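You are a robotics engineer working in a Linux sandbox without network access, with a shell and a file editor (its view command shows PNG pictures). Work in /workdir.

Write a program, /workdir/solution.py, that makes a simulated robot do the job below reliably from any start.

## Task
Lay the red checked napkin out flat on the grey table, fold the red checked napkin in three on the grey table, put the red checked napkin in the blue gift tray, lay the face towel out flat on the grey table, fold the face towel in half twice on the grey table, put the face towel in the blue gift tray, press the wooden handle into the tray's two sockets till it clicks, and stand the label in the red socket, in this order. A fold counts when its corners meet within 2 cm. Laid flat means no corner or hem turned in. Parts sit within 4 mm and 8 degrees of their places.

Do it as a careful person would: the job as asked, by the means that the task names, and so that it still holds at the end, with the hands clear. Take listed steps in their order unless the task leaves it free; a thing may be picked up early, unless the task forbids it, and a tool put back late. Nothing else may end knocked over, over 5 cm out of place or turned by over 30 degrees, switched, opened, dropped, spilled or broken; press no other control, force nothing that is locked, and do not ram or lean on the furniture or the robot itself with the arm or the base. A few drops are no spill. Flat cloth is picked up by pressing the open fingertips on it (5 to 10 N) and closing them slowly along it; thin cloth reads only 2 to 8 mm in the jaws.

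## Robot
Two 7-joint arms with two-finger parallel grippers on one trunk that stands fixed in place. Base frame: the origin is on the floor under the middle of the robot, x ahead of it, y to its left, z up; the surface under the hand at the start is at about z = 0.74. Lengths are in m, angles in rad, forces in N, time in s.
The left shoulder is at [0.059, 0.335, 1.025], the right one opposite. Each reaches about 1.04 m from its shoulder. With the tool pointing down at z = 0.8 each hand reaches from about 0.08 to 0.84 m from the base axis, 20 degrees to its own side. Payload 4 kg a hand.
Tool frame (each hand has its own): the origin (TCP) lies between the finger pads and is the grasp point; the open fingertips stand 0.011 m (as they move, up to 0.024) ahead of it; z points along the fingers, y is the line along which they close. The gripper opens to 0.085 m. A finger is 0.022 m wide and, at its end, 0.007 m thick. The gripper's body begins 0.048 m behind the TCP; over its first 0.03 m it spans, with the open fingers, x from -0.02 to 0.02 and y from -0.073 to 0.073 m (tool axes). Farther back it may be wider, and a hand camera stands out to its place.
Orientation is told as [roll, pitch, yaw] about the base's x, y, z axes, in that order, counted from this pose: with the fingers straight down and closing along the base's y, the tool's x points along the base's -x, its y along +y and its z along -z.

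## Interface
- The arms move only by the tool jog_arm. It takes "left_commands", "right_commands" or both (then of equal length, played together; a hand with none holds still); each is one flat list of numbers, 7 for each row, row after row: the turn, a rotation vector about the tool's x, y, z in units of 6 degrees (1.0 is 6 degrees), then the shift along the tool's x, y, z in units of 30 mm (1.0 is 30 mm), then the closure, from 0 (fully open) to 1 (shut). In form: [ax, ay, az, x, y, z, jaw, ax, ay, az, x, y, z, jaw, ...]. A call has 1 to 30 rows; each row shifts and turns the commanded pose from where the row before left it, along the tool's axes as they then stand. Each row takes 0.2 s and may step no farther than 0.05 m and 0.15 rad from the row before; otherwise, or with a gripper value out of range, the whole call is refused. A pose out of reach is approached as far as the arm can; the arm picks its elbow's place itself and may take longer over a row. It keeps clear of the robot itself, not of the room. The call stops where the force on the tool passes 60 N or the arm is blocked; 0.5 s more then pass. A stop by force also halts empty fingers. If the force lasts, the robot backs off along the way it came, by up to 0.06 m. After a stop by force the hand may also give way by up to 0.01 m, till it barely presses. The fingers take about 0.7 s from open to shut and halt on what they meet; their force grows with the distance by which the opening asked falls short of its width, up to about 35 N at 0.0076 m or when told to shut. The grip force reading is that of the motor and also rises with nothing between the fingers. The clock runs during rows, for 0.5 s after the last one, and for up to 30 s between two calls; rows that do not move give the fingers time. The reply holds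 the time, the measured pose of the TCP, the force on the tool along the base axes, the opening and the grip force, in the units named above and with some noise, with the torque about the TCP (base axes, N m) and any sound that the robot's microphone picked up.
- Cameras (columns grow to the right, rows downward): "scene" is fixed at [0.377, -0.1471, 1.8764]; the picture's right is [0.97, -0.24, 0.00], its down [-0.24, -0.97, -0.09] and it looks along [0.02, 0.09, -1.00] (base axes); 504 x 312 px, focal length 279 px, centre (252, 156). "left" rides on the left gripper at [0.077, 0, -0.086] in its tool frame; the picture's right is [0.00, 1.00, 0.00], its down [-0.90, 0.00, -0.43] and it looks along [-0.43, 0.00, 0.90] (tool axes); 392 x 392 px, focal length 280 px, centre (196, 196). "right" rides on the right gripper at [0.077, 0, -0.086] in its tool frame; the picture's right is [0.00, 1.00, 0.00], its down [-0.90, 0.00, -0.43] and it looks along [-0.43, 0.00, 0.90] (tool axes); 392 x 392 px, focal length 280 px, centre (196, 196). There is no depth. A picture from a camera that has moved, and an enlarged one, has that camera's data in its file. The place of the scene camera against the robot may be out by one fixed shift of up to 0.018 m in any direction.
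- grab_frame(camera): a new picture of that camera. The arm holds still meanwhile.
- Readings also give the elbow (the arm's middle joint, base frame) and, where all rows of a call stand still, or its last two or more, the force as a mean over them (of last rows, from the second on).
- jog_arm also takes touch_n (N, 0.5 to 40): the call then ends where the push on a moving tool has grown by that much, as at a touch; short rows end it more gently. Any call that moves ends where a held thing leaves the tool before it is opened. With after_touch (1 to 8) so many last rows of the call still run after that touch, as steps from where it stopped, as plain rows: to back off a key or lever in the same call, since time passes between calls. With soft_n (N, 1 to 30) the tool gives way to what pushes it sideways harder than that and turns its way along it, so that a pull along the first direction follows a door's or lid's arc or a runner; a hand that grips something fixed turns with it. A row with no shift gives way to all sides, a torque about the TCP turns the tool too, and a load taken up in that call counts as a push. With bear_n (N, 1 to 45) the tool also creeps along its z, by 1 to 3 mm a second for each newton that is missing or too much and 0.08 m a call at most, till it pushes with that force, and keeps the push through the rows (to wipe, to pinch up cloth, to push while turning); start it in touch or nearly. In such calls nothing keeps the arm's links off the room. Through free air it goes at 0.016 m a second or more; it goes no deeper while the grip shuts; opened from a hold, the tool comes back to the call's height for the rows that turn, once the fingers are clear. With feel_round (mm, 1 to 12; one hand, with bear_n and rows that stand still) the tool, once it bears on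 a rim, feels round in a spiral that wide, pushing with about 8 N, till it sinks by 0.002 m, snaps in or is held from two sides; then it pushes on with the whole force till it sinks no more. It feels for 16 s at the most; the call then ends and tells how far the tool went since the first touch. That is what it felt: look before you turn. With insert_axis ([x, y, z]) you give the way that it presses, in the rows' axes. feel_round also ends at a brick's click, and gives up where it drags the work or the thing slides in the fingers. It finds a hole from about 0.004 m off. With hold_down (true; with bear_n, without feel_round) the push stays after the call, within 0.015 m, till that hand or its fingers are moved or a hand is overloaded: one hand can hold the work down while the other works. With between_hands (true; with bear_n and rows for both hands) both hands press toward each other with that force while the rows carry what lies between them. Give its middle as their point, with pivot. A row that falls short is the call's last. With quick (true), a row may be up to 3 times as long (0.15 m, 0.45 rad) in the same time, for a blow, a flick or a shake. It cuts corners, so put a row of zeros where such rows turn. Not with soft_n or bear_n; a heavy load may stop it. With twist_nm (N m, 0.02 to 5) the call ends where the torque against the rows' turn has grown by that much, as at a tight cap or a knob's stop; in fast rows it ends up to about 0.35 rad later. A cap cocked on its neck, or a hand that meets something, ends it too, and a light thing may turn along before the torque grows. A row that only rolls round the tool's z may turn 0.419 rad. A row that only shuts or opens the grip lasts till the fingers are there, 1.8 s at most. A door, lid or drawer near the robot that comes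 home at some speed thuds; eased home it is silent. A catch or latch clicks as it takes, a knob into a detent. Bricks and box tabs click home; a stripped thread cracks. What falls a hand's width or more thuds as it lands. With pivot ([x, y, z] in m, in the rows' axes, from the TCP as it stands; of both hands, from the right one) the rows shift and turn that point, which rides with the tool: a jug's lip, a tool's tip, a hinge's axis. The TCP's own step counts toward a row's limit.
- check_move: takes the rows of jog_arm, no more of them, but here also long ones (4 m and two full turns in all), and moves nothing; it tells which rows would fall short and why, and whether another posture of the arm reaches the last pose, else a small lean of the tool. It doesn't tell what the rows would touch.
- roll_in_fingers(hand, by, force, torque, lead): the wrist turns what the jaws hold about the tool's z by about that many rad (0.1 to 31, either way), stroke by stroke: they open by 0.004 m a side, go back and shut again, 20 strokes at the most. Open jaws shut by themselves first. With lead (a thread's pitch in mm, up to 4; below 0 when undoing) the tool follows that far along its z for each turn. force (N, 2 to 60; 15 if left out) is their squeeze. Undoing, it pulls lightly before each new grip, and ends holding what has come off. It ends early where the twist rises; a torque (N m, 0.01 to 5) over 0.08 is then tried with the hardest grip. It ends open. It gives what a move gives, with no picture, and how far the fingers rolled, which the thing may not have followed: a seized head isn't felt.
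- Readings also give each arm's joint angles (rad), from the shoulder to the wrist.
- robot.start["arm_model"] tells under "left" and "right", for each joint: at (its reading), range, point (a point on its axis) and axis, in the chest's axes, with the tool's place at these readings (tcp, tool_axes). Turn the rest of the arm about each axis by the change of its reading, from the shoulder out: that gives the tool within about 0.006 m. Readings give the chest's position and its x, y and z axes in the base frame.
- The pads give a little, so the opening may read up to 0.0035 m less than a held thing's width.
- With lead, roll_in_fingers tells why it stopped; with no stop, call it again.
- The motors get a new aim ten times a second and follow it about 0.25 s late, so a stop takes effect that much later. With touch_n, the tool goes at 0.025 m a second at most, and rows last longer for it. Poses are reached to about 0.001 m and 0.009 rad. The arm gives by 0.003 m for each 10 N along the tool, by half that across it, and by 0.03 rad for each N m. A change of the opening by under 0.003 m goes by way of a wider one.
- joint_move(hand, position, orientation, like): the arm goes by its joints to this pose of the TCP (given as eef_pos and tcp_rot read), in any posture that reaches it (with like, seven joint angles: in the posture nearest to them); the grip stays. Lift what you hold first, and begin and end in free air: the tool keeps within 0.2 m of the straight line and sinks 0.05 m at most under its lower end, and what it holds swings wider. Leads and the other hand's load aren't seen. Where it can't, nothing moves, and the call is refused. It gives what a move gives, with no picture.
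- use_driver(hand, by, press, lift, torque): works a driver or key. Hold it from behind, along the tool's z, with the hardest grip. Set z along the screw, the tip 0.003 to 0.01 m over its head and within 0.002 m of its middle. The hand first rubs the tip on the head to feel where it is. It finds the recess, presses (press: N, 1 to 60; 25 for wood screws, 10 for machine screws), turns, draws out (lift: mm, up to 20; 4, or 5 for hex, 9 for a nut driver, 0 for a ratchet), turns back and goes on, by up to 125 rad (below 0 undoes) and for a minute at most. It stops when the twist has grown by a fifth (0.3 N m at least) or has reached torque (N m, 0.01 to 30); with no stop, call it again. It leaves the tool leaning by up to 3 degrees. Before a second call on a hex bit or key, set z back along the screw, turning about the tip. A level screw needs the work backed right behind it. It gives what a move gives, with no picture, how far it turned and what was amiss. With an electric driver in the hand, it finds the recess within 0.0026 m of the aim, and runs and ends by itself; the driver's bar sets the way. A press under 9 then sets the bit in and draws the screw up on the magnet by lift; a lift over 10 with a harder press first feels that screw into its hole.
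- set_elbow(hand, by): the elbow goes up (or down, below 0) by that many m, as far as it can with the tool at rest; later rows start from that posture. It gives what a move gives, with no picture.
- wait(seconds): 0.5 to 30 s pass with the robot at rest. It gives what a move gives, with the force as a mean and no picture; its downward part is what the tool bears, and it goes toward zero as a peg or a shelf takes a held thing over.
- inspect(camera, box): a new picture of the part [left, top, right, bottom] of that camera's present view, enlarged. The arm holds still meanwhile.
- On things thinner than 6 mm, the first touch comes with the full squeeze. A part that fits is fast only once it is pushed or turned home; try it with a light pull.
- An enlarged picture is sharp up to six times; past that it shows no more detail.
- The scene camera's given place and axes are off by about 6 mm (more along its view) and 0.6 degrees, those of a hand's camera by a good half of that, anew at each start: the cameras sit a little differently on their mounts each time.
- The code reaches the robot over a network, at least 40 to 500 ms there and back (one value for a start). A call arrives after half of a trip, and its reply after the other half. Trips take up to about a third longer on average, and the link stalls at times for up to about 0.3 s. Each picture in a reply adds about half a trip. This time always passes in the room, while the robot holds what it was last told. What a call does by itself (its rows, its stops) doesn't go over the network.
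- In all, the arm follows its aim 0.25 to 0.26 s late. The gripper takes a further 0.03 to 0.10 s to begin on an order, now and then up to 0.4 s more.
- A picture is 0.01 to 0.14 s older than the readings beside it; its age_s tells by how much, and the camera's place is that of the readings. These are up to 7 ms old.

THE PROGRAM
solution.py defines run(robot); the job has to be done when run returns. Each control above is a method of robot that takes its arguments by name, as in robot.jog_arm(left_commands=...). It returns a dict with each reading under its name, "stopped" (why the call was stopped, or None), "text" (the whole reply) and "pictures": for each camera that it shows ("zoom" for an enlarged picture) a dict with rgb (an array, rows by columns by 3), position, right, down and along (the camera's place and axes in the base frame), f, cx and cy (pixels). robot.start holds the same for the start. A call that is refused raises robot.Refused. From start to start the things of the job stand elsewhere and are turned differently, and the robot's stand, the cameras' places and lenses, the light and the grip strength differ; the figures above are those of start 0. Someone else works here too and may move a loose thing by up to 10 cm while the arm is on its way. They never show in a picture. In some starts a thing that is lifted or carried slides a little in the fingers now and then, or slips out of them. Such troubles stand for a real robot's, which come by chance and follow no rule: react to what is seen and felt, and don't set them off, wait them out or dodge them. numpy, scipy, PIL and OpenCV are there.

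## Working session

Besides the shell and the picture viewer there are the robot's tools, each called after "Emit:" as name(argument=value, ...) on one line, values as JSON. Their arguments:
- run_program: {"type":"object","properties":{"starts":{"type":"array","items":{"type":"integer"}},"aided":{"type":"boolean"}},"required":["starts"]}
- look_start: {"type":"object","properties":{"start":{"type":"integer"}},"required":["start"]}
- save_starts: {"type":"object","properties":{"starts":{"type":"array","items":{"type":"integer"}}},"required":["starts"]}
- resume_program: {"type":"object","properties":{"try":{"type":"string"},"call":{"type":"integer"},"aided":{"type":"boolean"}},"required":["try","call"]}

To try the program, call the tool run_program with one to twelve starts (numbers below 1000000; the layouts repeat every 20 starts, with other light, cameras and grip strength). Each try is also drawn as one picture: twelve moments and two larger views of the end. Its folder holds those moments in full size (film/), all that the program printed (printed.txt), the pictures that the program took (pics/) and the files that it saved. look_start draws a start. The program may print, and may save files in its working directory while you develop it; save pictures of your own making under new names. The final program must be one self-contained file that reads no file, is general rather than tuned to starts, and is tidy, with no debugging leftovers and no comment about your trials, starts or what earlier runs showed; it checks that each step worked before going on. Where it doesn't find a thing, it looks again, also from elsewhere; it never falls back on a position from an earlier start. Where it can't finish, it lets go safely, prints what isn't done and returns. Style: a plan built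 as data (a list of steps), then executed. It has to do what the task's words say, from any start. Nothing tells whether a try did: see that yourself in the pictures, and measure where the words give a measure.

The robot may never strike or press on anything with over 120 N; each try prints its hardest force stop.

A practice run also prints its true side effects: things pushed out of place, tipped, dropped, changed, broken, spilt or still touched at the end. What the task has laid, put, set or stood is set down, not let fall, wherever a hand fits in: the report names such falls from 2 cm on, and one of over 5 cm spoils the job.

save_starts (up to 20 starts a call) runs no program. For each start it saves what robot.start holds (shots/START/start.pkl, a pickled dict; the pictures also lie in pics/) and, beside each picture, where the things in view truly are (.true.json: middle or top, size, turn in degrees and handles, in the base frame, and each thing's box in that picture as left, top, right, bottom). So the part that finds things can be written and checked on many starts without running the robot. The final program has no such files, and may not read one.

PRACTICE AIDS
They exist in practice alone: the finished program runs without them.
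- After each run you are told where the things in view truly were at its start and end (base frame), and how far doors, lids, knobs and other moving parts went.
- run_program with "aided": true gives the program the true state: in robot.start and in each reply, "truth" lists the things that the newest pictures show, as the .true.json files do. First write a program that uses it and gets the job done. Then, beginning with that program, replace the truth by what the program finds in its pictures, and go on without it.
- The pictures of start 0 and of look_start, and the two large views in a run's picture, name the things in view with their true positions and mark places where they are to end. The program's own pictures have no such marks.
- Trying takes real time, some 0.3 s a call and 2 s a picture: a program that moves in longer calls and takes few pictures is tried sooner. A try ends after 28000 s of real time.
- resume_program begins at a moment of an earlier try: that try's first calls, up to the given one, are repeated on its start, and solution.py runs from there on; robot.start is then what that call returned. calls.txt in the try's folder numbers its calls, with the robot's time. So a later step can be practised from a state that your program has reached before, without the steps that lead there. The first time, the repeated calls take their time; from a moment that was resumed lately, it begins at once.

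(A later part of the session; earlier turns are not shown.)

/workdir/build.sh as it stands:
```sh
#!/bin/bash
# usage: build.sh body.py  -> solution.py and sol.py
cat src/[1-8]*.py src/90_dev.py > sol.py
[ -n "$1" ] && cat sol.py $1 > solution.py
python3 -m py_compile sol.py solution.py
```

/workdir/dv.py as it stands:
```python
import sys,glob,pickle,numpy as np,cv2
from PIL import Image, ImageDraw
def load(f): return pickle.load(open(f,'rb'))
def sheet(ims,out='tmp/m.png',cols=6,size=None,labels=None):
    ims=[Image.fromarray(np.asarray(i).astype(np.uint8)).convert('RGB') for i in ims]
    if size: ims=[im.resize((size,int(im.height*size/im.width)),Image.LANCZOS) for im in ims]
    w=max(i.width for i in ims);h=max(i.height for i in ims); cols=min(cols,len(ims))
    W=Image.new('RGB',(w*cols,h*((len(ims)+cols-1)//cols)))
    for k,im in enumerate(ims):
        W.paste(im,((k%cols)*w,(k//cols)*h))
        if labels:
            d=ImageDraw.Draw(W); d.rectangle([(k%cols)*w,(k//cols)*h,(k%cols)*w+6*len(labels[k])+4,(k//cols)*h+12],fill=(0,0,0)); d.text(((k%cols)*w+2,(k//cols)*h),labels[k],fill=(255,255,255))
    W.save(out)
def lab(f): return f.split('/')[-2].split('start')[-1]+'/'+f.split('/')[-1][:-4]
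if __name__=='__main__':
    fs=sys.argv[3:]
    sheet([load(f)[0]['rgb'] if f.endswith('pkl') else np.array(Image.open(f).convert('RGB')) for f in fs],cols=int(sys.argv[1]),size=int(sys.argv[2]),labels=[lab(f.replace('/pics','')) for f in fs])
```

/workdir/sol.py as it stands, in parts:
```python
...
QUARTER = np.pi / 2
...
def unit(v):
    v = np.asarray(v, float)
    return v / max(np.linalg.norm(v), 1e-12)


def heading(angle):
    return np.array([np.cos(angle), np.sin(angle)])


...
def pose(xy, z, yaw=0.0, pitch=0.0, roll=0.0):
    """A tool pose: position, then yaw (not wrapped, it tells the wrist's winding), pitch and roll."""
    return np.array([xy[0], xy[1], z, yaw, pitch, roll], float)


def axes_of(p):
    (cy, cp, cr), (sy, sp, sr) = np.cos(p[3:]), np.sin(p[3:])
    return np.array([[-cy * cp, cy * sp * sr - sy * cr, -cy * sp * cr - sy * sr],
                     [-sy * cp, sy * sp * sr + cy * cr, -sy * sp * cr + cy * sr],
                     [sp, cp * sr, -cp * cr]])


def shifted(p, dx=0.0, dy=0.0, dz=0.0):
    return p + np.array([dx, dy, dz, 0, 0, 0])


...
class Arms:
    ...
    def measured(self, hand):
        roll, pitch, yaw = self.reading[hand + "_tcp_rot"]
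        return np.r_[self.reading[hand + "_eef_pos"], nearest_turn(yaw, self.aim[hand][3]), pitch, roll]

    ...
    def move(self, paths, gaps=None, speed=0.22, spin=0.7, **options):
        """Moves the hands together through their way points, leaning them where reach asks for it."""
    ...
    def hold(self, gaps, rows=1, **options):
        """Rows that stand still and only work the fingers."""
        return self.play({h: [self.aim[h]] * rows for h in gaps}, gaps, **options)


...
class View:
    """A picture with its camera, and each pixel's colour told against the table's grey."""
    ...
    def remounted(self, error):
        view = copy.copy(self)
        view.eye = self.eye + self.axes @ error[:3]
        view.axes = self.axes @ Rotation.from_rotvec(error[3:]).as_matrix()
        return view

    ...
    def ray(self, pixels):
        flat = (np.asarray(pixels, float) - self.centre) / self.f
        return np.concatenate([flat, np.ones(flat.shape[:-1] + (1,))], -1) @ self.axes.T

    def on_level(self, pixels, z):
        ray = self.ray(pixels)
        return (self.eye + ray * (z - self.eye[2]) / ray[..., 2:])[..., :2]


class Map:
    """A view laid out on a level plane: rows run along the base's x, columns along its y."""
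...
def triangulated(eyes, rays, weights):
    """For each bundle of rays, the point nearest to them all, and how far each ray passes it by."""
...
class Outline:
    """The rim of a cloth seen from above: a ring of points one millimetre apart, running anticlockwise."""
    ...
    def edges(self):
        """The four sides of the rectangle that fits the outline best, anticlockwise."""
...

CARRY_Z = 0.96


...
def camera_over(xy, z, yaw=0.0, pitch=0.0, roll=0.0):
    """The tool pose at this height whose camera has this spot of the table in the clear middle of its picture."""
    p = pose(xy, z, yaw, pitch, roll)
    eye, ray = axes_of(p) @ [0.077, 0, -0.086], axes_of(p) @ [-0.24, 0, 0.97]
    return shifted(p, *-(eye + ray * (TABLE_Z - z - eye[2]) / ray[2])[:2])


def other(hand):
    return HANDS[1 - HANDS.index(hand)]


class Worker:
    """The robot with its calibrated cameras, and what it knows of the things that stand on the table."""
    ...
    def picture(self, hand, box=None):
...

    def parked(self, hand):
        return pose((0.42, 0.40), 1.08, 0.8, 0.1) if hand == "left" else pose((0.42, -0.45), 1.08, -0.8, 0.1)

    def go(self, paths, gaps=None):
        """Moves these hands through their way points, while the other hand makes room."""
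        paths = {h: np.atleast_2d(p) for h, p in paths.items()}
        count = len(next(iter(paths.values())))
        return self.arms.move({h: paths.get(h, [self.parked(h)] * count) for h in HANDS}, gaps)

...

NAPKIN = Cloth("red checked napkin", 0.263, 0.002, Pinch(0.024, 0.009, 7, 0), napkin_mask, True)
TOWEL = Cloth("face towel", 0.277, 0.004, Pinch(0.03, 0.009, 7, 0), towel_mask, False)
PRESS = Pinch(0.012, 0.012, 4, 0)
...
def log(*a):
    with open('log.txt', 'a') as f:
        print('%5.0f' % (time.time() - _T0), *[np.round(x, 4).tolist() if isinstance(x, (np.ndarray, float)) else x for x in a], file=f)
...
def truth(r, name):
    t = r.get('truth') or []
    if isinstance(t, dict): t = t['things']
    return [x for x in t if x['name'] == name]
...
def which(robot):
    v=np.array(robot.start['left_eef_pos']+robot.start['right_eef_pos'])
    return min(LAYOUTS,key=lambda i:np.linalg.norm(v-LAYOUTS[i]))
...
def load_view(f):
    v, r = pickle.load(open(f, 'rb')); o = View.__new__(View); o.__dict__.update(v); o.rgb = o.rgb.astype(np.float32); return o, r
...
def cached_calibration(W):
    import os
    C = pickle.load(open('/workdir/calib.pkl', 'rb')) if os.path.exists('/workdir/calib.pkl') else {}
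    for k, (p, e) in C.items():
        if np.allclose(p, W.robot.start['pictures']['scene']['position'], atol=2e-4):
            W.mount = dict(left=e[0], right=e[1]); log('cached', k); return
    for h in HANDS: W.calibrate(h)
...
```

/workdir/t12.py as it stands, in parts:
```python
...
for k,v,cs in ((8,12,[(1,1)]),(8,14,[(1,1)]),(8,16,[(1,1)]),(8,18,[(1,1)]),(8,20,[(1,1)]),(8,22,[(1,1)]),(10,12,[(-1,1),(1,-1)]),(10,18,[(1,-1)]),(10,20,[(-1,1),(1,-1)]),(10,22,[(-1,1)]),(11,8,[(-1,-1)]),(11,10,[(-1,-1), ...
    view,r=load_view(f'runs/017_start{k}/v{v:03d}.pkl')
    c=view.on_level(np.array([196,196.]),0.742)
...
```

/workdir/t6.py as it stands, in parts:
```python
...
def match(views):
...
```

View /workdir/tmp/m.png

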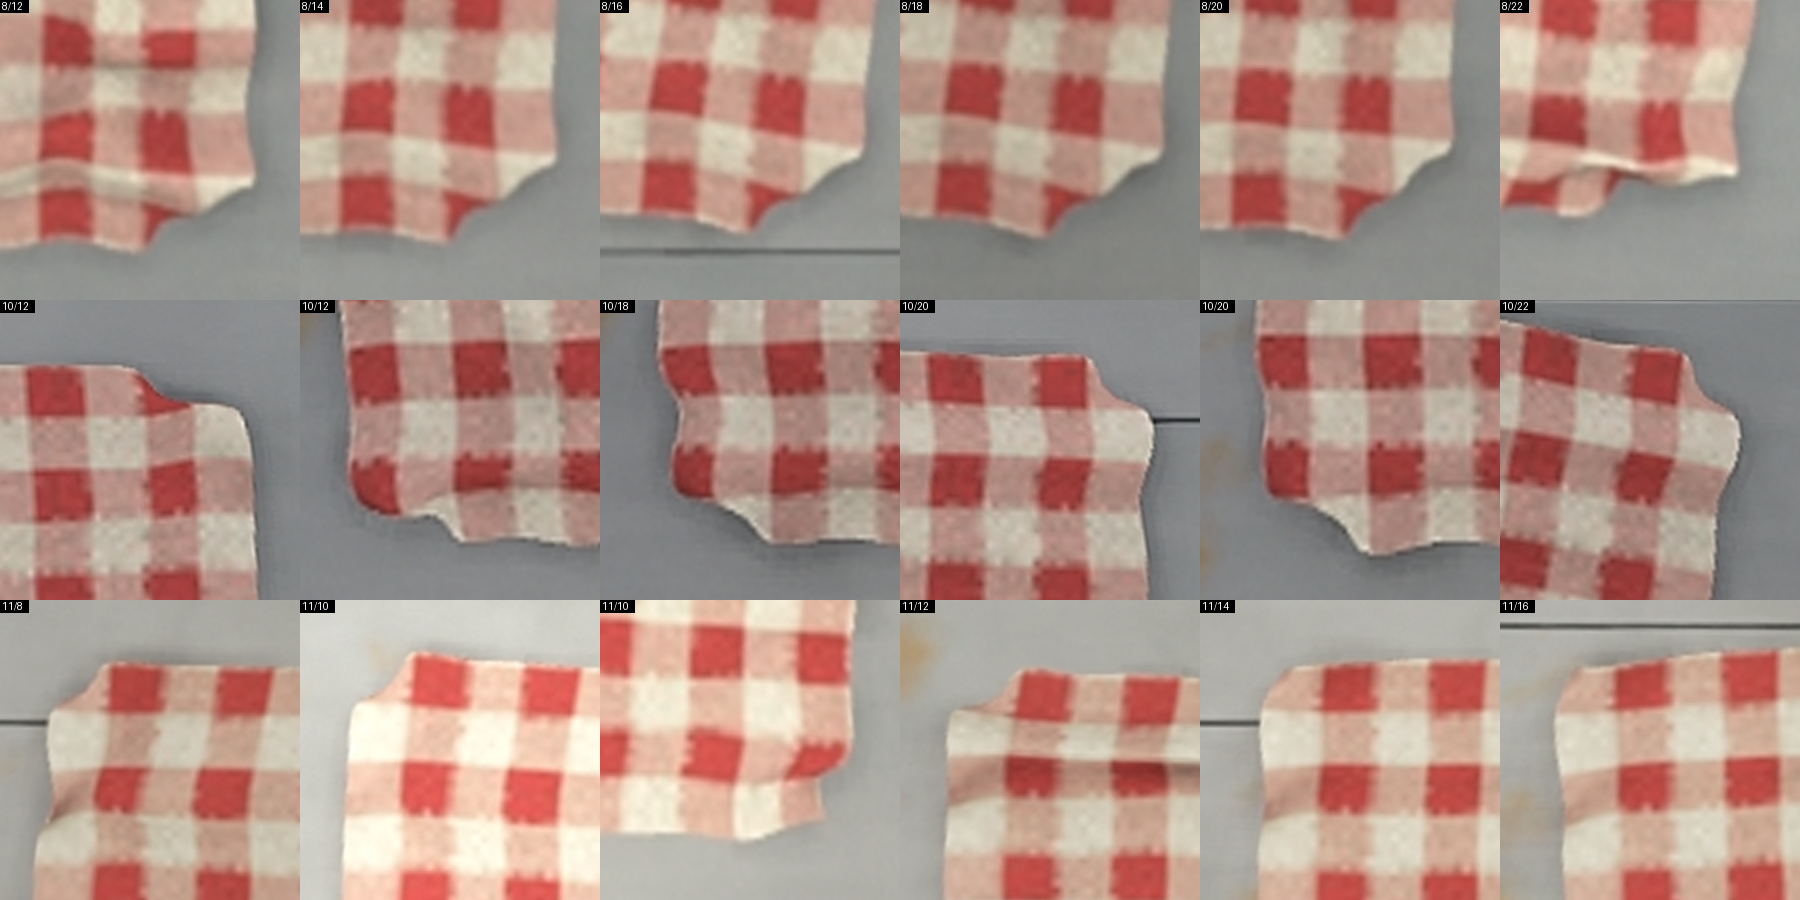

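```bash
cd /workdir && cat > t13.py <<'E'
from sol import *
for k,vs in ((8,(12,14,16,18,20,22)),(10,(12,20,22)),(11,(8,10,12,14,16,18)),(6,(16,)),(0,(6,8)),(3,(6,))):
    for v in vs:
        view,r=load_view(f'runs/017_start{k}/v{v:03d}.pkl')
        t=truth(r,'red checked napkin' if k>5 else 'face towel')
        if not t: print(k,v,'none'); continue
        t=t[0]; C=np.array(t['corners'])
        c=view.on_level(np.array([196,196.]),0.742)
        m=Map(view,0.742,(c[0]-0.18,c[0]+0.18),(c[1]-0.18,c[1]+0.18)); o=Outline(m,(napkin_mask if k>5 else towel_mask)(m))
        out=[]
        for p in C:
            e=min(o.edges(),key=lambda e:np.linalg.norm(e.ends[0]-p[:2])); d=p[:2]-e.ends[0]
            out.append('(%3.0f %3.0f z%.0f)'%(d@e.way*1e3,d@e.inward*1e3,p[2]*1e3-740))
        print(k,v,*out,'top',t['top_z'],'cz',t['centre'][2],np.round(np.linalg.norm(C-np.roll(C,1,0),axis=1),3))
E
python3 t13.py
```

```text
8 12 (  1  -5 z1) ( 21   1 z9) ( 16   5 z8) (  5   9 z11) top 0.753 cz 0.743 [0.252 0.256 0.214 0.244]
8 14 (  2  -3 z1) ( 25   1 z7) (  3   2 z5) (  3   3 z10) top 0.75 cz 0.742 [0.26  0.259 0.233 0.263]
8 16 ( 13  13 z4) (  6  -1 z1) ( -1   1 z6) (  1  -2 z1) top 0.753 cz 0.742 [0.248 0.247 0.261 0.247]
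8 18 ( 12  14 z4) (  1  -0 z1) (  0   4 z8) ( -1  -1 z1) top 0.748 cz 0.742 [0.251 0.25  0.262 0.26 ]
8 20 ( 13  14 z5) ( -1   9 z1) ( 10  10 z6) (  2  -2 z1) top 0.758 cz 0.743 [0.249 0.218 0.255 0.214]
8 22 ( 22   7 z8) ( -1   7 z1) ( 10   7 z1) (  2   6 z9) top 0.758 cz 0.743 [0.255 0.227 0.256 0.216]
10 12 (  5  11 z1) (  6   2 z1) (  3  12 z1) (  2   3 z1) top 0.75 cz 0.742 [0.246 0.253 0.243 0.262]
10 20 (  4  13 z1) (  4  -0 z1) ( -1  13 z2) ( -1   5 z3) top 0.749 cz 0.742 [0.249 0.262 0.246 0.262]
10 22 ( -0   7 z1) (  0  14 z2) ( -1   5 z2) (  9  19 z9) top 0.756 cz 0.743 [0.253 0.208 0.262 0.243]
11 8 (  6   9 z1) (  2  -7 z1) ( 13   2 z5) (  2  -1 z3) top 0.753 cz 0.742 [0.258 0.254 0.253 0.229]
11 10 (  6   3 z1) (  1  -8 z1) ( -2  16 z4) ( -2   2 z1) top 0.748 cz 0.742 [0.262 0.259 0.246 0.263]
11 12 ( -0   2 z2) (  6   3 z1) (  5 -17 z1) ( 13   2 z4) top 0.762 cz 0.743 [0.237 0.261 0.243 0.256]
11 14 ( -3   0 z1) (  2  -1 z1) (  1   0 z3) (  3   7 z1) top 0.751 cz 0.742 [0.26  0.268 0.258 0.258]
11 16 (  7   1 z1) (  0  -1 z1) (  1   1 z1) (  3   5 z1) top 0.759 cz 0.743 [0.246 0.256 0.231 0.259]
11 18 (  2   5 z1) (  1  -2 z1) (  1  -0 z1) (  0  -1 z1) top 0.748 cz 0.742 [0.26  0.258 0.258 0.266]
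6 16 ( -0  13 z13) (  2  -5 z4) ( -0   4 z6) (  2   3 z1) top 0.755 cz 0.743 [0.237 0.258 0.242 0.256]
0 6 (  4   2 z3) (  1   1 z3) ( -2   1 z8) ( -1   2 z3) top 0.748 cz 0.743 [0.277 0.273 0.277 0.279]
0 8 (  4   1 z13) (  2   3 z15) (  3  -0 z9) (  3   2 z9) top 0.755 cz 0.746 [0.135 0.271 0.139 0.274]
3 6 (  4   2 z3) (  3   3 z3) ( -1   1 z9) ( -1   1 z3) top 0.749 cz 0.743 [0.277 0.272 0.275 0.278]
```

```bash
cd /workdir && for d in runs/00[1-6]*; do echo $d $(ls $d | tr '\n' ' ' | cut -c1-200) "|" $(ls $d/pics | grep -c png); done | head -40
```

```text
runs/002_start1 pics | 3
runs/003_start0 a.pkl b.pkl c.pkl calls.txt d.pkl e.pkl e2.pkl f.pkl film film.png g.pkl g2.pkl h.pkl i.pkl j.pkl pics printed.txt solution.py | 15
runs/004_start0 a.pkl b0.pkl b1.pkl b2.pkl calls.txt film film.png pics printed.txt solution.py | 8
runs/005_start0 a.pkl a2.pkl a3.pkl c.pkl c2.pkl calls.txt film film.png pics printed.txt solution.py | 10
runs/005_start1 a.pkl a2.pkl a3.pkl c.pkl c2.pkl calls.txt film film.png pics printed.txt solution.py | 10
runs/005_start3 a.pkl a2.pkl a3.pkl c.pkl c2.pkl calls.txt film film.png pics printed.txt solution.py | 10
runs/006_start1 calls.txt film film.png pics printed.txt solution.py | 5
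runs/006_start6 calls.txt film film.png pics printed.txt solution.py | 4
```

```bash
cd /workdir && python3 dv.py 4 392 runs/003_start0/*.pkl
```

```text
(no output)
```

View /workdir/tmp/m.png

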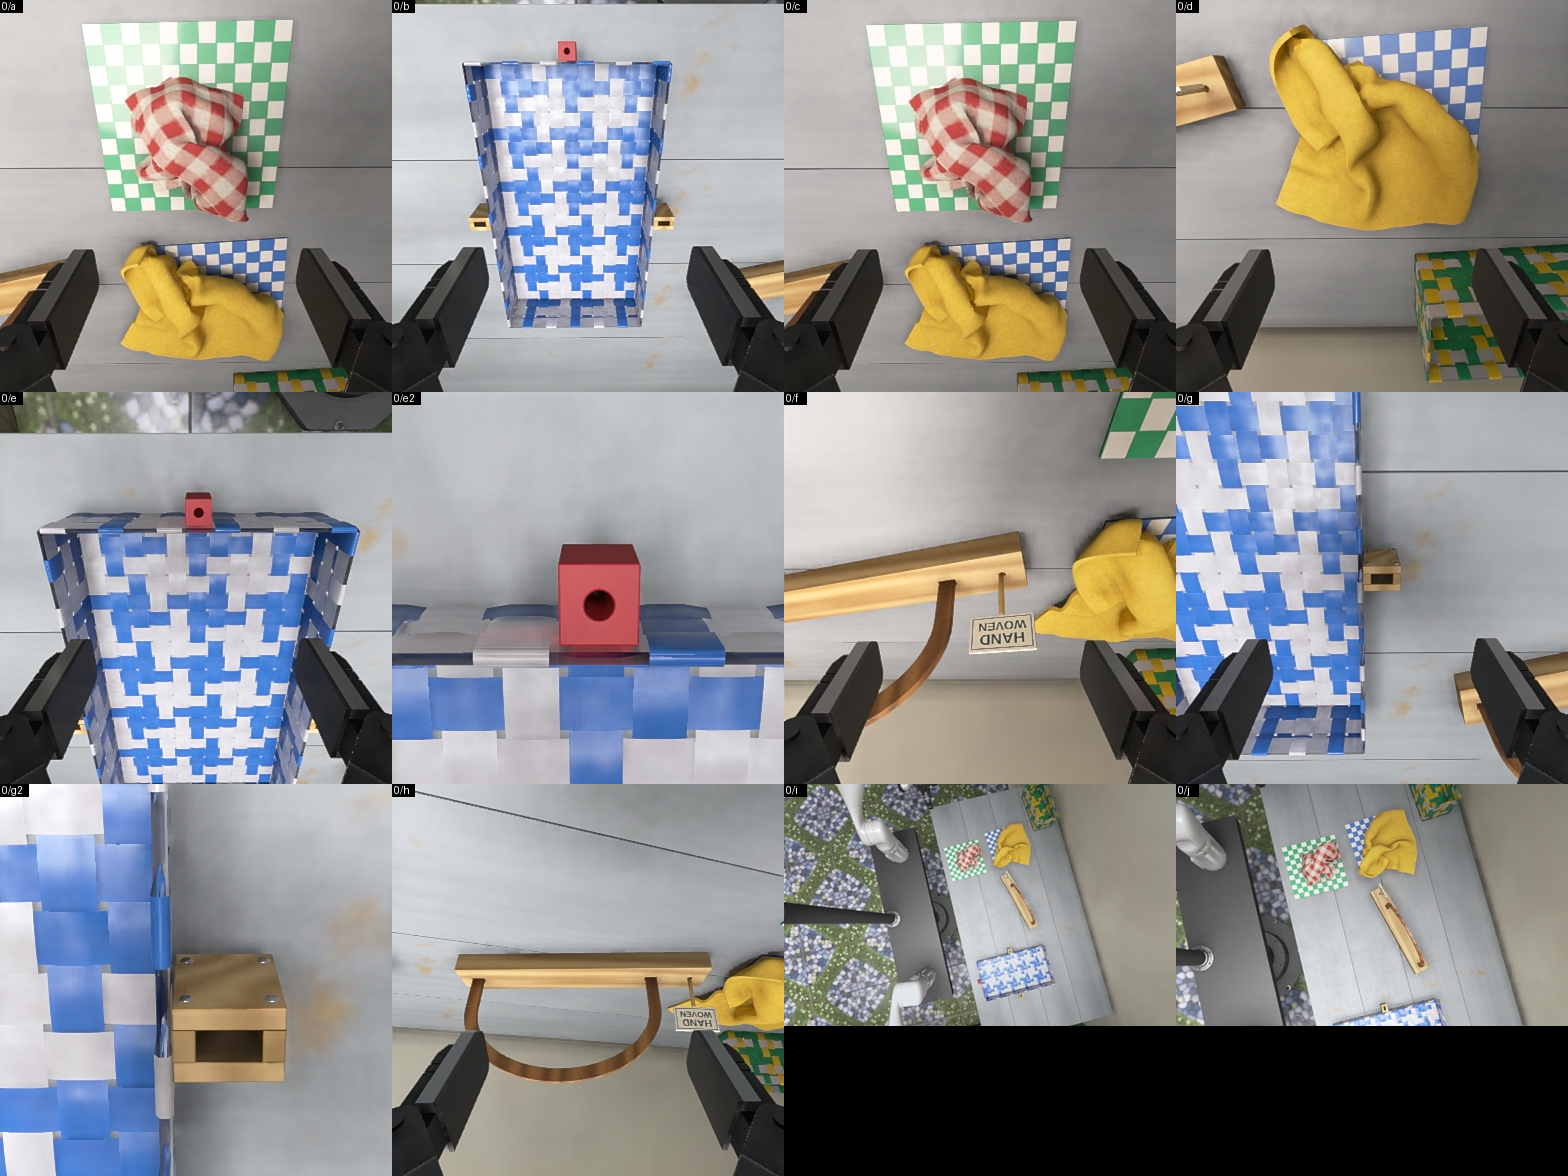

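```bash
cd /workdir && cat > t14.py <<'E'
from sol import *
C=pickle.load(open('calib.pkl','rb'))[0][1]
def V_(n,h=1):
    p,r=pickle.load(open(f'runs/003_start0/{n}.pkl','rb')); 
    h=0 if np.linalg.norm(np.array(p['position'])-r['left_eef_pos'])<0.13 else 1
    return View(p).remounted(C[h])
def tri(*obs):
    vs=[V_(n) for n,_ in obs]
    p,m=triangulated(np.array([v.eye for v in vs]),np.array([v.ray(px) for v,(_,px) in zip(vs,obs)]),np.ones(len(vs)))
    print(np.round(p,4),np.round(np.linalg.norm(m,axis=1)*1e3,1)); return p
p=tri(('e2',(207,213)),('b',(174.5,51.5)))
v=V_('e2'); print(np.round(v.on_level(np.array([(167,172),(248,172),(247,253),(168,253),(191,213),(223,213)]),p[2]),4))
p=tri(('g2',(229,263)),('b',(271.5,223)))
v=V_('g2'); print(np.round(v.on_level(np.array([(195,247),(263,247),(263,279),(195,279),(173,226),(286,226),(284,298),(174,298)]),p[2]),4))
print(V_('b').on_level(np.array([(87,223),(271.5,223)]),p[2]))
for n in 'b e e2 g g2 f h'.split(): v=V_(n); print(n,np.round(v.eye,3),round(v.f))
E
python3 t14.py; python3 -c "
import pickle
from dv import *
ims=[load(f'runs/003_start0/{n}.pkl')[0]['rgb'] for n in 'fh']
sheet([ims[0][130:340,80:290],ims[1][140:320,50:350]],cols=2,size=800)"
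```

```text
Traceback (most recent call last):
  File "/workdir/t14.py", line 11, in <module>
    p=tri(('e2',(207,213)),('b',(174.5,51.5)))
  File "/workdir/t14.py", line 8, in tri
    vs=[V_(n) for n,_ in obs]
        ~~^^^
  File "/workdir/t14.py", line 5, in V_
    h=0 if np.linalg.norm(np.array(p['position'])-r['left_eef_pos'])<0.13 else 1
                                                  ~^^^^^^^^^^^^^^^^
TypeError: list indices must be integers or slices, not str
```

View /workdir/tmp/m.png

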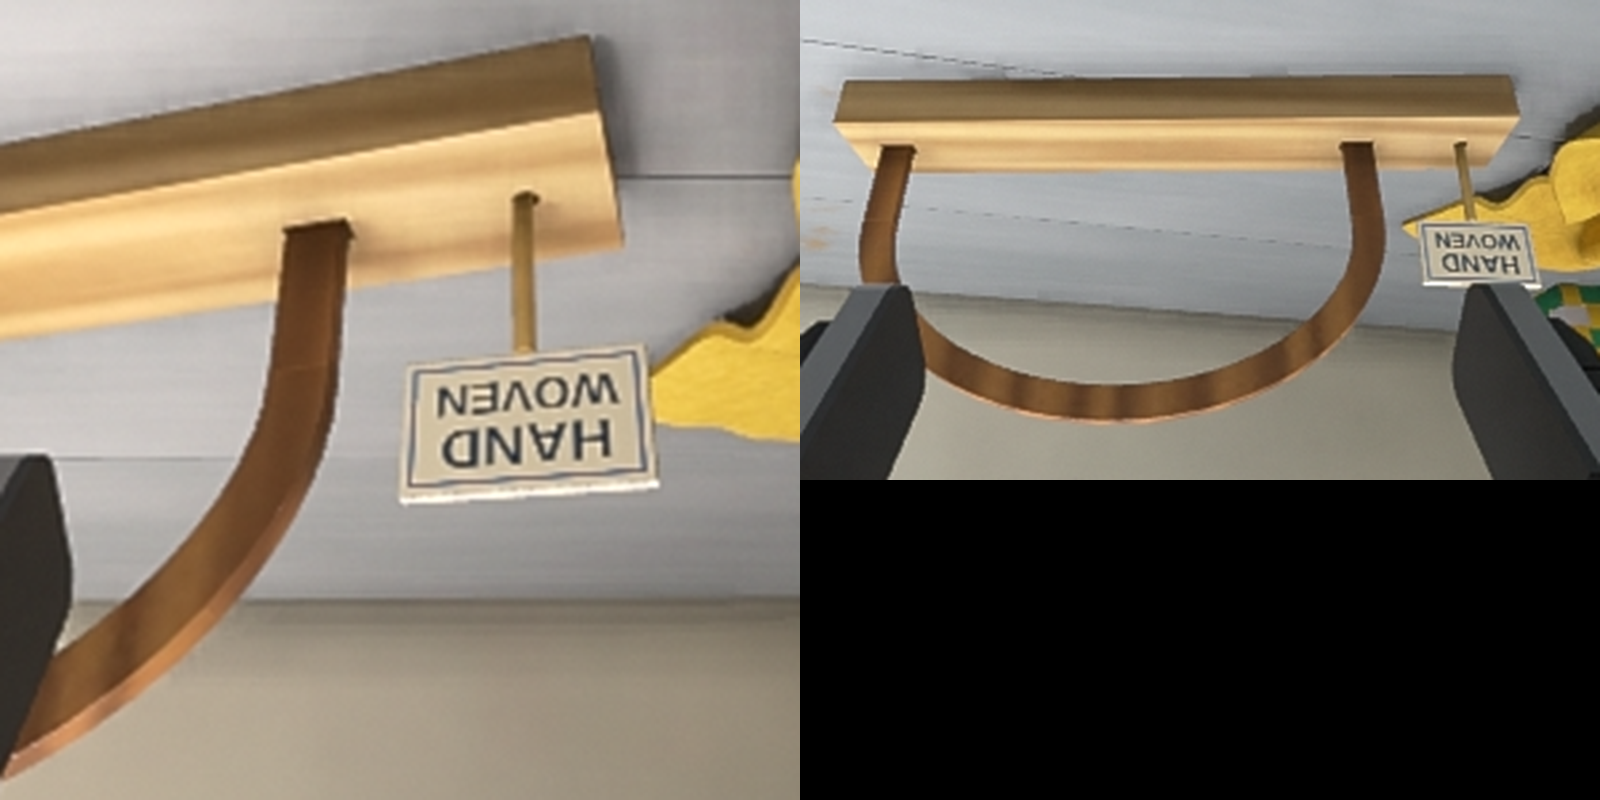

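```bash
cd /workdir && sed -i "/h=0 if/d" t14.py && python3 t14.py
```

```text
[ 0.3156 -0.4152  0.7915] [0.2 0.2]
[[ 0.3076 -0.4229]
 [ 0.3077 -0.4071]
 [ 0.3235 -0.4069]
 [ 0.3235 -0.4229]
 [ 0.3155 -0.4182]
 [ 0.3155 -0.4119]]
[ 0.5011 -0.3043  0.7921] [0.3 0.3]
[[ 0.4975 -0.312 ]
 [ 0.4976 -0.2971]
 [ 0.5053 -0.2968]
 [ 0.5053 -0.312 ]
 [ 0.4926 -0.3167]
 [ 0.4927 -0.2922]
 [ 0.5101 -0.2919]
 [ 0.51   -0.3168]]
[[ 0.4997891  -0.52732311]
 [ 0.50078224 -0.30420107]]
b [ 0.323 -0.397  1.083] 280
e [ 0.283 -0.417  0.963] 280
e2 [ 0.283 -0.417  0.963] 846
g [ 0.425 -0.312  0.963] 280
g2 [ 0.425 -0.312  0.963] 846
f [0.393 0.044 0.917] 280
h [ 0.312 -0.137  0.944] 280
```

```bash
cd /workdir && cp body.py old/body_017.py && python3 - <<'E'
import re
s=open('src/45_worker.py').read()
s=s.replace('''def other(hand):''','''def camera_at(eye, target, yaw):
    """The tool pose with this yaw that puts the camera here and the target in the clear middle of its picture."""
    way = unit(np.asarray(target) - eye)
    ahead, aside = way[:2] @ heading(yaw), way[:2] @ heading(yaw + QUARTER)
    roll = np.arcsin(aside / 0.97)
    p = pose(eye, eye[2], yaw, np.arctan2(0.24, 0.97 * np.cos(roll)) - np.arctan2(ahead, -way[2]), roll)
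    return shifted(p, *-(axes_of(p) @ [0.077, 0, -0.086]))


def other(hand):''')
s=s.replace('''    def parked(self''','''    def close_up(self, hand, points, border=0.012):
        """An enlarged picture of these points, from where the hand stands."""
        tool = self.arms.measured(hand)
        local = ((np.atleast_2d(points) - tool[:3]) @ axes_of(tool) - [0.077, 0, -0.086]) @ CAMERA_AXES
        pixels = 196 + 280 * local[:, :2] / local[:, 2:]
        half = np.clip(np.ptp(pixels, axis=0).max() / 2 + 280 * border / local[:, 2].min() + 8, 33, 196)
        middle = np.clip((pixels.min(0) + pixels.max(0)) / 2, half, 392 - half)
        return self.picture(hand, [*(middle - half), *(middle + half)])

    def parked(self''')
s=s.replace("CARRY_Z = 0.96","CARRY_Z = 0.96\nCAMERA_AXES = np.array([[0, 1, 0], [-0.903, 0, -0.43], [-0.43, 0, 0.903]]).T")
open('src/45_worker.py','w').write(s)
E
cat > body.py <<'E'
def say(A,tag):
    r=A.reading; log(tag,'|',r['text'].replace('\n',' ; ')[:700] if 0 else [l[:250] for l in r['text'].split('\n') if not re.match(r'(left_|right_|chest|time)',l)], r['right_ft_force'], r['right_wrist_torque'], np.round(A.measured('right'),4), r['right_opening'])
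import re
def tr(W,n):
    t=truth(W.arms.reading,n); log('truth',n,t and {k:t[0][k] for k in ('centre','yaw','tilt')}); return t and t[0]
def views(W,targets,eyes):
    for e in eyes:
        W.arms.move({'left':camera_at(np.array(e),np.mean(targets,0),0.0)}); W.picture('left')
        for t in targets: W.close_up('left',t,0.02)
@guarded
def run(robot):
    W=Worker(robot); A=W.arms; k=which(robot); cached_calibration(W)
    H=truth(robot.start,'tray handle')[0]; L=truth(robot.start,'label')[0]
    S=np.array([[0.5,-0.3045,0.792],[0.5,-0.5255,0.792]]); R=np.array([0.3155,-0.415,0.792])
    W.go({'right':camera_over((0.5,-0.415),1.08)}); W.picture('right')
    for s in (S[0],S[1],R):
        A.move({'right':camera_at(s+[0,0,0.2],s,0.0 if s is not R else -QUARTER)}); W.picture('right'); W.close_up('right',s)
    c=np.array(H['centre']); a=np.radians(H['yaw']); n=heading(a+QUARTER)
    for d in ((-0.3,0.2),(0,0.36)):
        A.move({'right':camera_at(np.r_[c[:2]+d[0]*n+0.03*heading(a+np.pi),0.8+d[1]],np.r_[c[:2]+0.03*heading(a+np.pi),0.8],a+QUARTER)}); W.picture('right')
    g=pose(c,0.886,a)
    A.move({'right':[shifted(g,dz=0.06),g]},{'right':0.04}); A.hold({'right':0.02}); A.hold({'right':0},2); say(A,'gripped')
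    A.move({'right':shifted(g,dz=0.03)},speed=0.05); say(A,'lifted')
    A.move({'right':[shifted(g,dz=0.1),pose((0.5,-0.415),0.886+0.047+0.06,-QUARTER),pose((0.5,-0.415),0.886+0.047+0.01,-QUARTER)]}); say(A,'hover')
    views(W,S,[(0.33,-0.17,0.98),(0.46,-0.08,0.98)]); tr(W,'tray handle')
    A.move({'right':shifted(A.aim['right'],dz=-0.02)},speed=0.01,touch_n=2); say(A,'touch')
    for t in S: W.close_up('left',t,0.02)
    tr(W,'tray handle')
    A.hold({'right':0},2,bear_n=20,feel_round=4); say(A,'felt')
    for t in S: W.close_up('left',t,0.02)
    tr(W,'tray handle'); tr(W,'gift tray')
    A.hold({'right':0},10,bear_n=25); say(A,'pressed')
    W.picture('left'); tr(W,'tray handle')
    A.hold({'right':0.04}); A.move({'right':shifted(A.aim['right'],dz=0.08),'left':W.parked('left')})
    c=np.array(L['centre']); a=np.radians(L['yaw']); g=pose(c,0.828,a)
    A.move({'right':[pose((0.5,-0.2),1.03,-QUARTER),shifted(g,dz=0.15),g]},{'right':0.03}); W.picture('right'); A.hold({'right':0.015}); A.hold({'right':0},2); say(A,'gripped')
    A.move({'right':shifted(g,dz=0.03)},speed=0.05); say(A,'lifted'); W.picture('right')
    A.move({'right':[shifted(g,dz=0.15),pose(R,0.98,-QUARTER),pose(R,0.828+0.048+0.01,-QUARTER)]}); say(A,'hover'); W.picture('right'); W.close_up('right',R,0.02)
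    views(W,[R],[(0.3,-0.12,0.96),(0.42,-0.17,0.96)]); tr(W,'label')
    A.move({'right':shifted(A.aim['right'],dz=-0.02)},speed=0.01,touch_n=2); say(A,'touch'); W.close_up('right',R,0.02)
    A.hold({'right':0},2,bear_n=8,feel_round=4); say(A,'felt'); W.close_up('right',R,0.02); W.close_up('left',R,0.02); tr(W,'label')
    A.hold({'right':0.03}); A.move({'right':shifted(A.aim['right'],dz=0.1)}); W.picture('left'); tr(W,'label')
E
./build.sh body.py && python3 mock.py 0 runs/017_start8/v001.pkl && cat /tmp/mock/log.txt | cut -c1-200 | tail -20; python3 -c "
from sol import *
p=camera_at(np.array([0.33,-0.17,0.98]),np.array([0.5,-0.415,0.79]),0.3); print(p, axes_of(p)@[-0.24,0,0.97], unit(np.array([0.17,-0.245,-0.19])))"
```

```text
    0 cached 0
    0 gripped | [''] [0.2, 0.4, 0.9] [0.01, -0.04, 0.01] [0.62, -0.093, 0.886, -1.3265, -0.0, -0.0] 0.002
    0 lifted | [''] [0.2, 0.4, 0.9] [0.01, -0.04, 0.01] [0.62, -0.093, 0.916, -1.3265, -0.0, -0.0] 0.002
    0 hover | [''] [0.2, 0.4, 0.9] [0.01, -0.04, 0.01] [0.5, -0.415, 0.943, -1.5708, -0.0, -0.0] 0.002
    0 truth tray handle {'centre': [0.62, -0.093, 0.819], 'yaw': -76.0, 'tilt': 3}
    0 touch | [''] [0.2, 0.4, 0.9] [0.01, -0.04, 0.01] [0.5, -0.415, 0.923, -1.5708, -0.0, -0.0] 0.002
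    0 truth tray handle {'centre': [0.62, -0.093, 0.819], 'yaw': -76.0, 'tilt': 3}
    0 felt | [''] [0.2, 0.4, 0.9] [0.01, -0.04, 0.01] [0.5, -0.415, 0.923, -1.5708, -0.0, -0.0] 0.002
    0 truth tray handle {'centre': [0.62, -0.093, 0.819], 'yaw': -76.0, 'tilt': 3}
    0 truth gift tray {'centre': [0.492, -0.415, 0.769], 'yaw': -90.0, 'tilt': 0}
    0 pressed | [''] [0.2, 0.4, 0.9] [0.01, -0.04, 0.01] [0.5, -0.415, 0.923, -1.5708, -0.0, -0.0] 0.002
    0 truth tray handle {'centre': [0.62, -0.093, 0.819], 'yaw': -76.0, 'tilt': 3}
    0 gripped | [''] [0.2, 0.4, 0.9] [0.01, -0.04, 0.01] [0.584, 0.0621, 0.8283, -1.3264, 0.0, 0.0] 0.002
    0 lifted | [''] [0.2, 0.4, 0.9] [0.01, -0.04, 0.01] [0.584, 0.0621, 0.8583, -1.3264, 0.0, 0.0] 0.002
    0 hover | [''] [0.2, 0.4, 0.9] [0.01, -0.04, 0.01] [0.3155, -0.4149, 0.8863, -1.5708, 0.0, 0.0] 0.002
    0 truth label {'centre': [0.584, 0.062, 0.79], 'yaw': -76.0, 'tilt': 2}
    0 touch | [''] [0.2, 0.4, 0.9] [0.01, -0.04, 0.01] [0.3155, -0.4149, 0.8663, -1.5708, 0.0, 0.0] 0.002
    0 felt | [''] [0.2, 0.4, 0.9] [0.01, -0.04, 0.01] [0.3155, -0.4149, 0.8663, -1.5708, 0.0, 0.0] 0.002
    0 truth label {'centre': [0.584, 0.062, 0.79], 'yaw': -76.0, 'tilt': 2}
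    0 truth label {'centre': [0.584, 0.062, 0.79], 'yaw': -76.0, 'tilt': 2}
[ 0.42579545 -0.2149848   0.93390663  0.3        -0.02596354 -0.97713244] [ 0.4802681  -0.69305511 -0.53620627] [ 0.48078454 -0.69289536 -0.53734742]
```

Emit:
run_program(starts=[0,1,2,3], aided=true)

```text
start 0: the program ran to its end; ended at 98 s after 61 calls; force stops 0; side effects: none; picture: runs/018_start0/film.png
truly, at the start (base frame, m): red checked napkin middle [0.412, 0.218, 0.767]; grey table top [0.605, -0.1, 0.74], turned -90.0 degrees; blue gift tray top [0.5, -0.415, 0.743], turned -90.0 degrees; face towel middle [0.636, 0.221, 0.76]; label middle [0.584, 0.062, 0.79], turned -76.0 degrees; tray handle middle [0.62, -0.093, 0.819], turned -76.0 degrees; woven table mat middle [0.394, 0.215, 0.741], turned -89.0 degrees; woven table mat middle [0.631, 0.247, 0.741], turned -86.0 degrees; trimmings holder middle [0.617, -0.069, 0.752], turned -76.0 degrees; gift tray middle [0.492, -0.415, 0.769], turned -90.0 degrees
truly, at the end (base frame, m): red checked napkin middle [0.412, 0.218, 0.767]; grey table top [0.605, -0.1, 0.74], turned -90.0 degrees; blue gift tray top [0.497, -0.419, 0.743], turned -90.0 degrees; face towel middle [0.636, 0.221, 0.76]; label middle [0.312, -0.417, 0.813], turned -89.0 degrees; tray handle middle [0.497, -0.419, 0.834], turned -90.0 degrees; gift tray middle [0.489, -0.418, 0.769], turned -90.0 degrees; trimmings holder middle [0.615, -0.069, 0.752], turned -76.0 degrees

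start 1: the program ran to its end; ended at 81 s after 61 calls; force stops 0; side effects: none; picture: runs/018_start1/film.png
truly, at the start (base frame, m): red checked napkin middle [0.41, 0.22, 0.767]; grey table top [0.605, -0.1, 0.74], turned -90.0 degrees; blue gift tray top [0.5, -0.415, 0.743], turned -90.0 degrees; face towel middle [0.636, 0.224, 0.761]; label middle [0.631, 0.026, 0.79], turned -80.0 degrees; tray handle middle [0.655, -0.131, 0.819], turned -80.0 degrees; woven table mat middle [0.403, 0.22, 0.741], turned -96.0 degrees; woven table mat middle [0.625, 0.217, 0.741], turned -93.0 degrees; gift tray middle [0.492, -0.415, 0.769], turned -90.0 degrees; trimmings holder middle [0.654, -0.107, 0.752], turned -80.0 degrees
truly, at the end (base frame, m): red checked napkin middle [0.41, 0.22, 0.767]; grey table top [0.605, -0.1, 0.74], turned -90.0 degrees; blue gift tray top [0.502, -0.416, 0.743], turned -90.0 degrees; face towel middle [0.636, 0.224, 0.761]; label middle [0.318, -0.417, 0.813], turned -90.0 degrees; tray handle middle [0.502, -0.416, 0.834], turned -90.0 degrees; gift tray middle [0.494, -0.416, 0.769], turned -90.0 degrees; trimmings holder middle [0.652, -0.107, 0.752], turned -80.0 degrees

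start 2: the program ran to its end; ended at 86 s after 61 calls; force stops 0; side effects: none; picture: runs/018_start2/film.png
truly, at the start (base frame, m): red checked napkin middle [0.416, 0.217, 0.766]; grey table top [0.605, -0.1, 0.74], turned -90.0 degrees; blue gift tray top [0.5, -0.415, 0.743], turned -90.0 degrees; face towel middle [0.637, 0.221, 0.759]; label middle [0.664, 0.01, 0.79], turned -66.0 degrees; tray handle middle [0.725, -0.136, 0.819], turned -66.0 degrees; gift tray middle [0.492, -0.415, 0.769], turned -90.0 degrees; woven table mat middle [0.387, 0.156, 0.741], turned -88.0 degrees; trimmings holder middle [0.719, -0.113, 0.752], turned -66.0 degrees; woven table mat middle [0.649, 0.163, 0.741], turned -98.0 degrees
truly, at the end (base frame, m): red checked napkin middle [0.416, 0.217, 0.766]; grey table top [0.605, -0.1, 0.74], turned -90.0 degrees; blue gift tray top [0.496, -0.415, 0.743], turned -90.0 degrees; face towel middle [0.637, 0.221, 0.759]; label middle [0.311, -0.416, 0.813], turned -90.0 degrees; tray handle middle [0.496, -0.415, 0.834], turned -90.0 degrees; gift tray middle [0.488, -0.415, 0.769], turned -90.0 degrees; trimmings holder middle [0.718, -0.113, 0.752], turned -66.0 degrees; woven table mat middle [0.387, 0.156, 0.741], turned -88.0 degrees

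start 3: the program ran to its end; ended at 101 s after 61 calls; force stops 0; side effects: none; picture: runs/018_start3/film.png
truly, at the start (base frame, m): red checked napkin middle [0.412, 0.22, 0.768]; grey table top [0.605, -0.1, 0.74], turned -90.0 degrees; blue gift tray top [0.5, -0.415, 0.743], turned -90.0 degrees; face towel middle [0.638, 0.22, 0.76]; label middle [0.722, 0.054, 0.79], turned -98.0 degrees; tray handle middle [0.698, -0.103, 0.819], turned -98.0 degrees; woven table mat middle [0.624, 0.253, 0.741], turned -88.0 degrees; woven table mat middle [0.396, 0.236, 0.741], turned -95.0 degrees; trimmings holder middle [0.704, -0.079, 0.752], turned -98.0 degrees; gift tray middle [0.492, -0.415, 0.769], turned -90.0 degrees
truly, at the end (base frame, m): red checked napkin middle [0.412, 0.22, 0.768]; grey table top [0.605, -0.1, 0.74], turned -90.0 degrees; blue gift tray top [0.416, -0.585, 0.743], turned -103.0 degrees; face towel middle [0.638, 0.22, 0.76]; label middle [0.315, -0.401, 0.766], turned 122.0 degrees; tray handle middle [0.416, -0.585, 0.834], turned -103.0 degrees; trimmings holder middle [0.442, -0.414, 0.752], turned -22.0 degrees; gift tray middle [0.408, -0.583, 0.769], turned -103.0 degrees
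```

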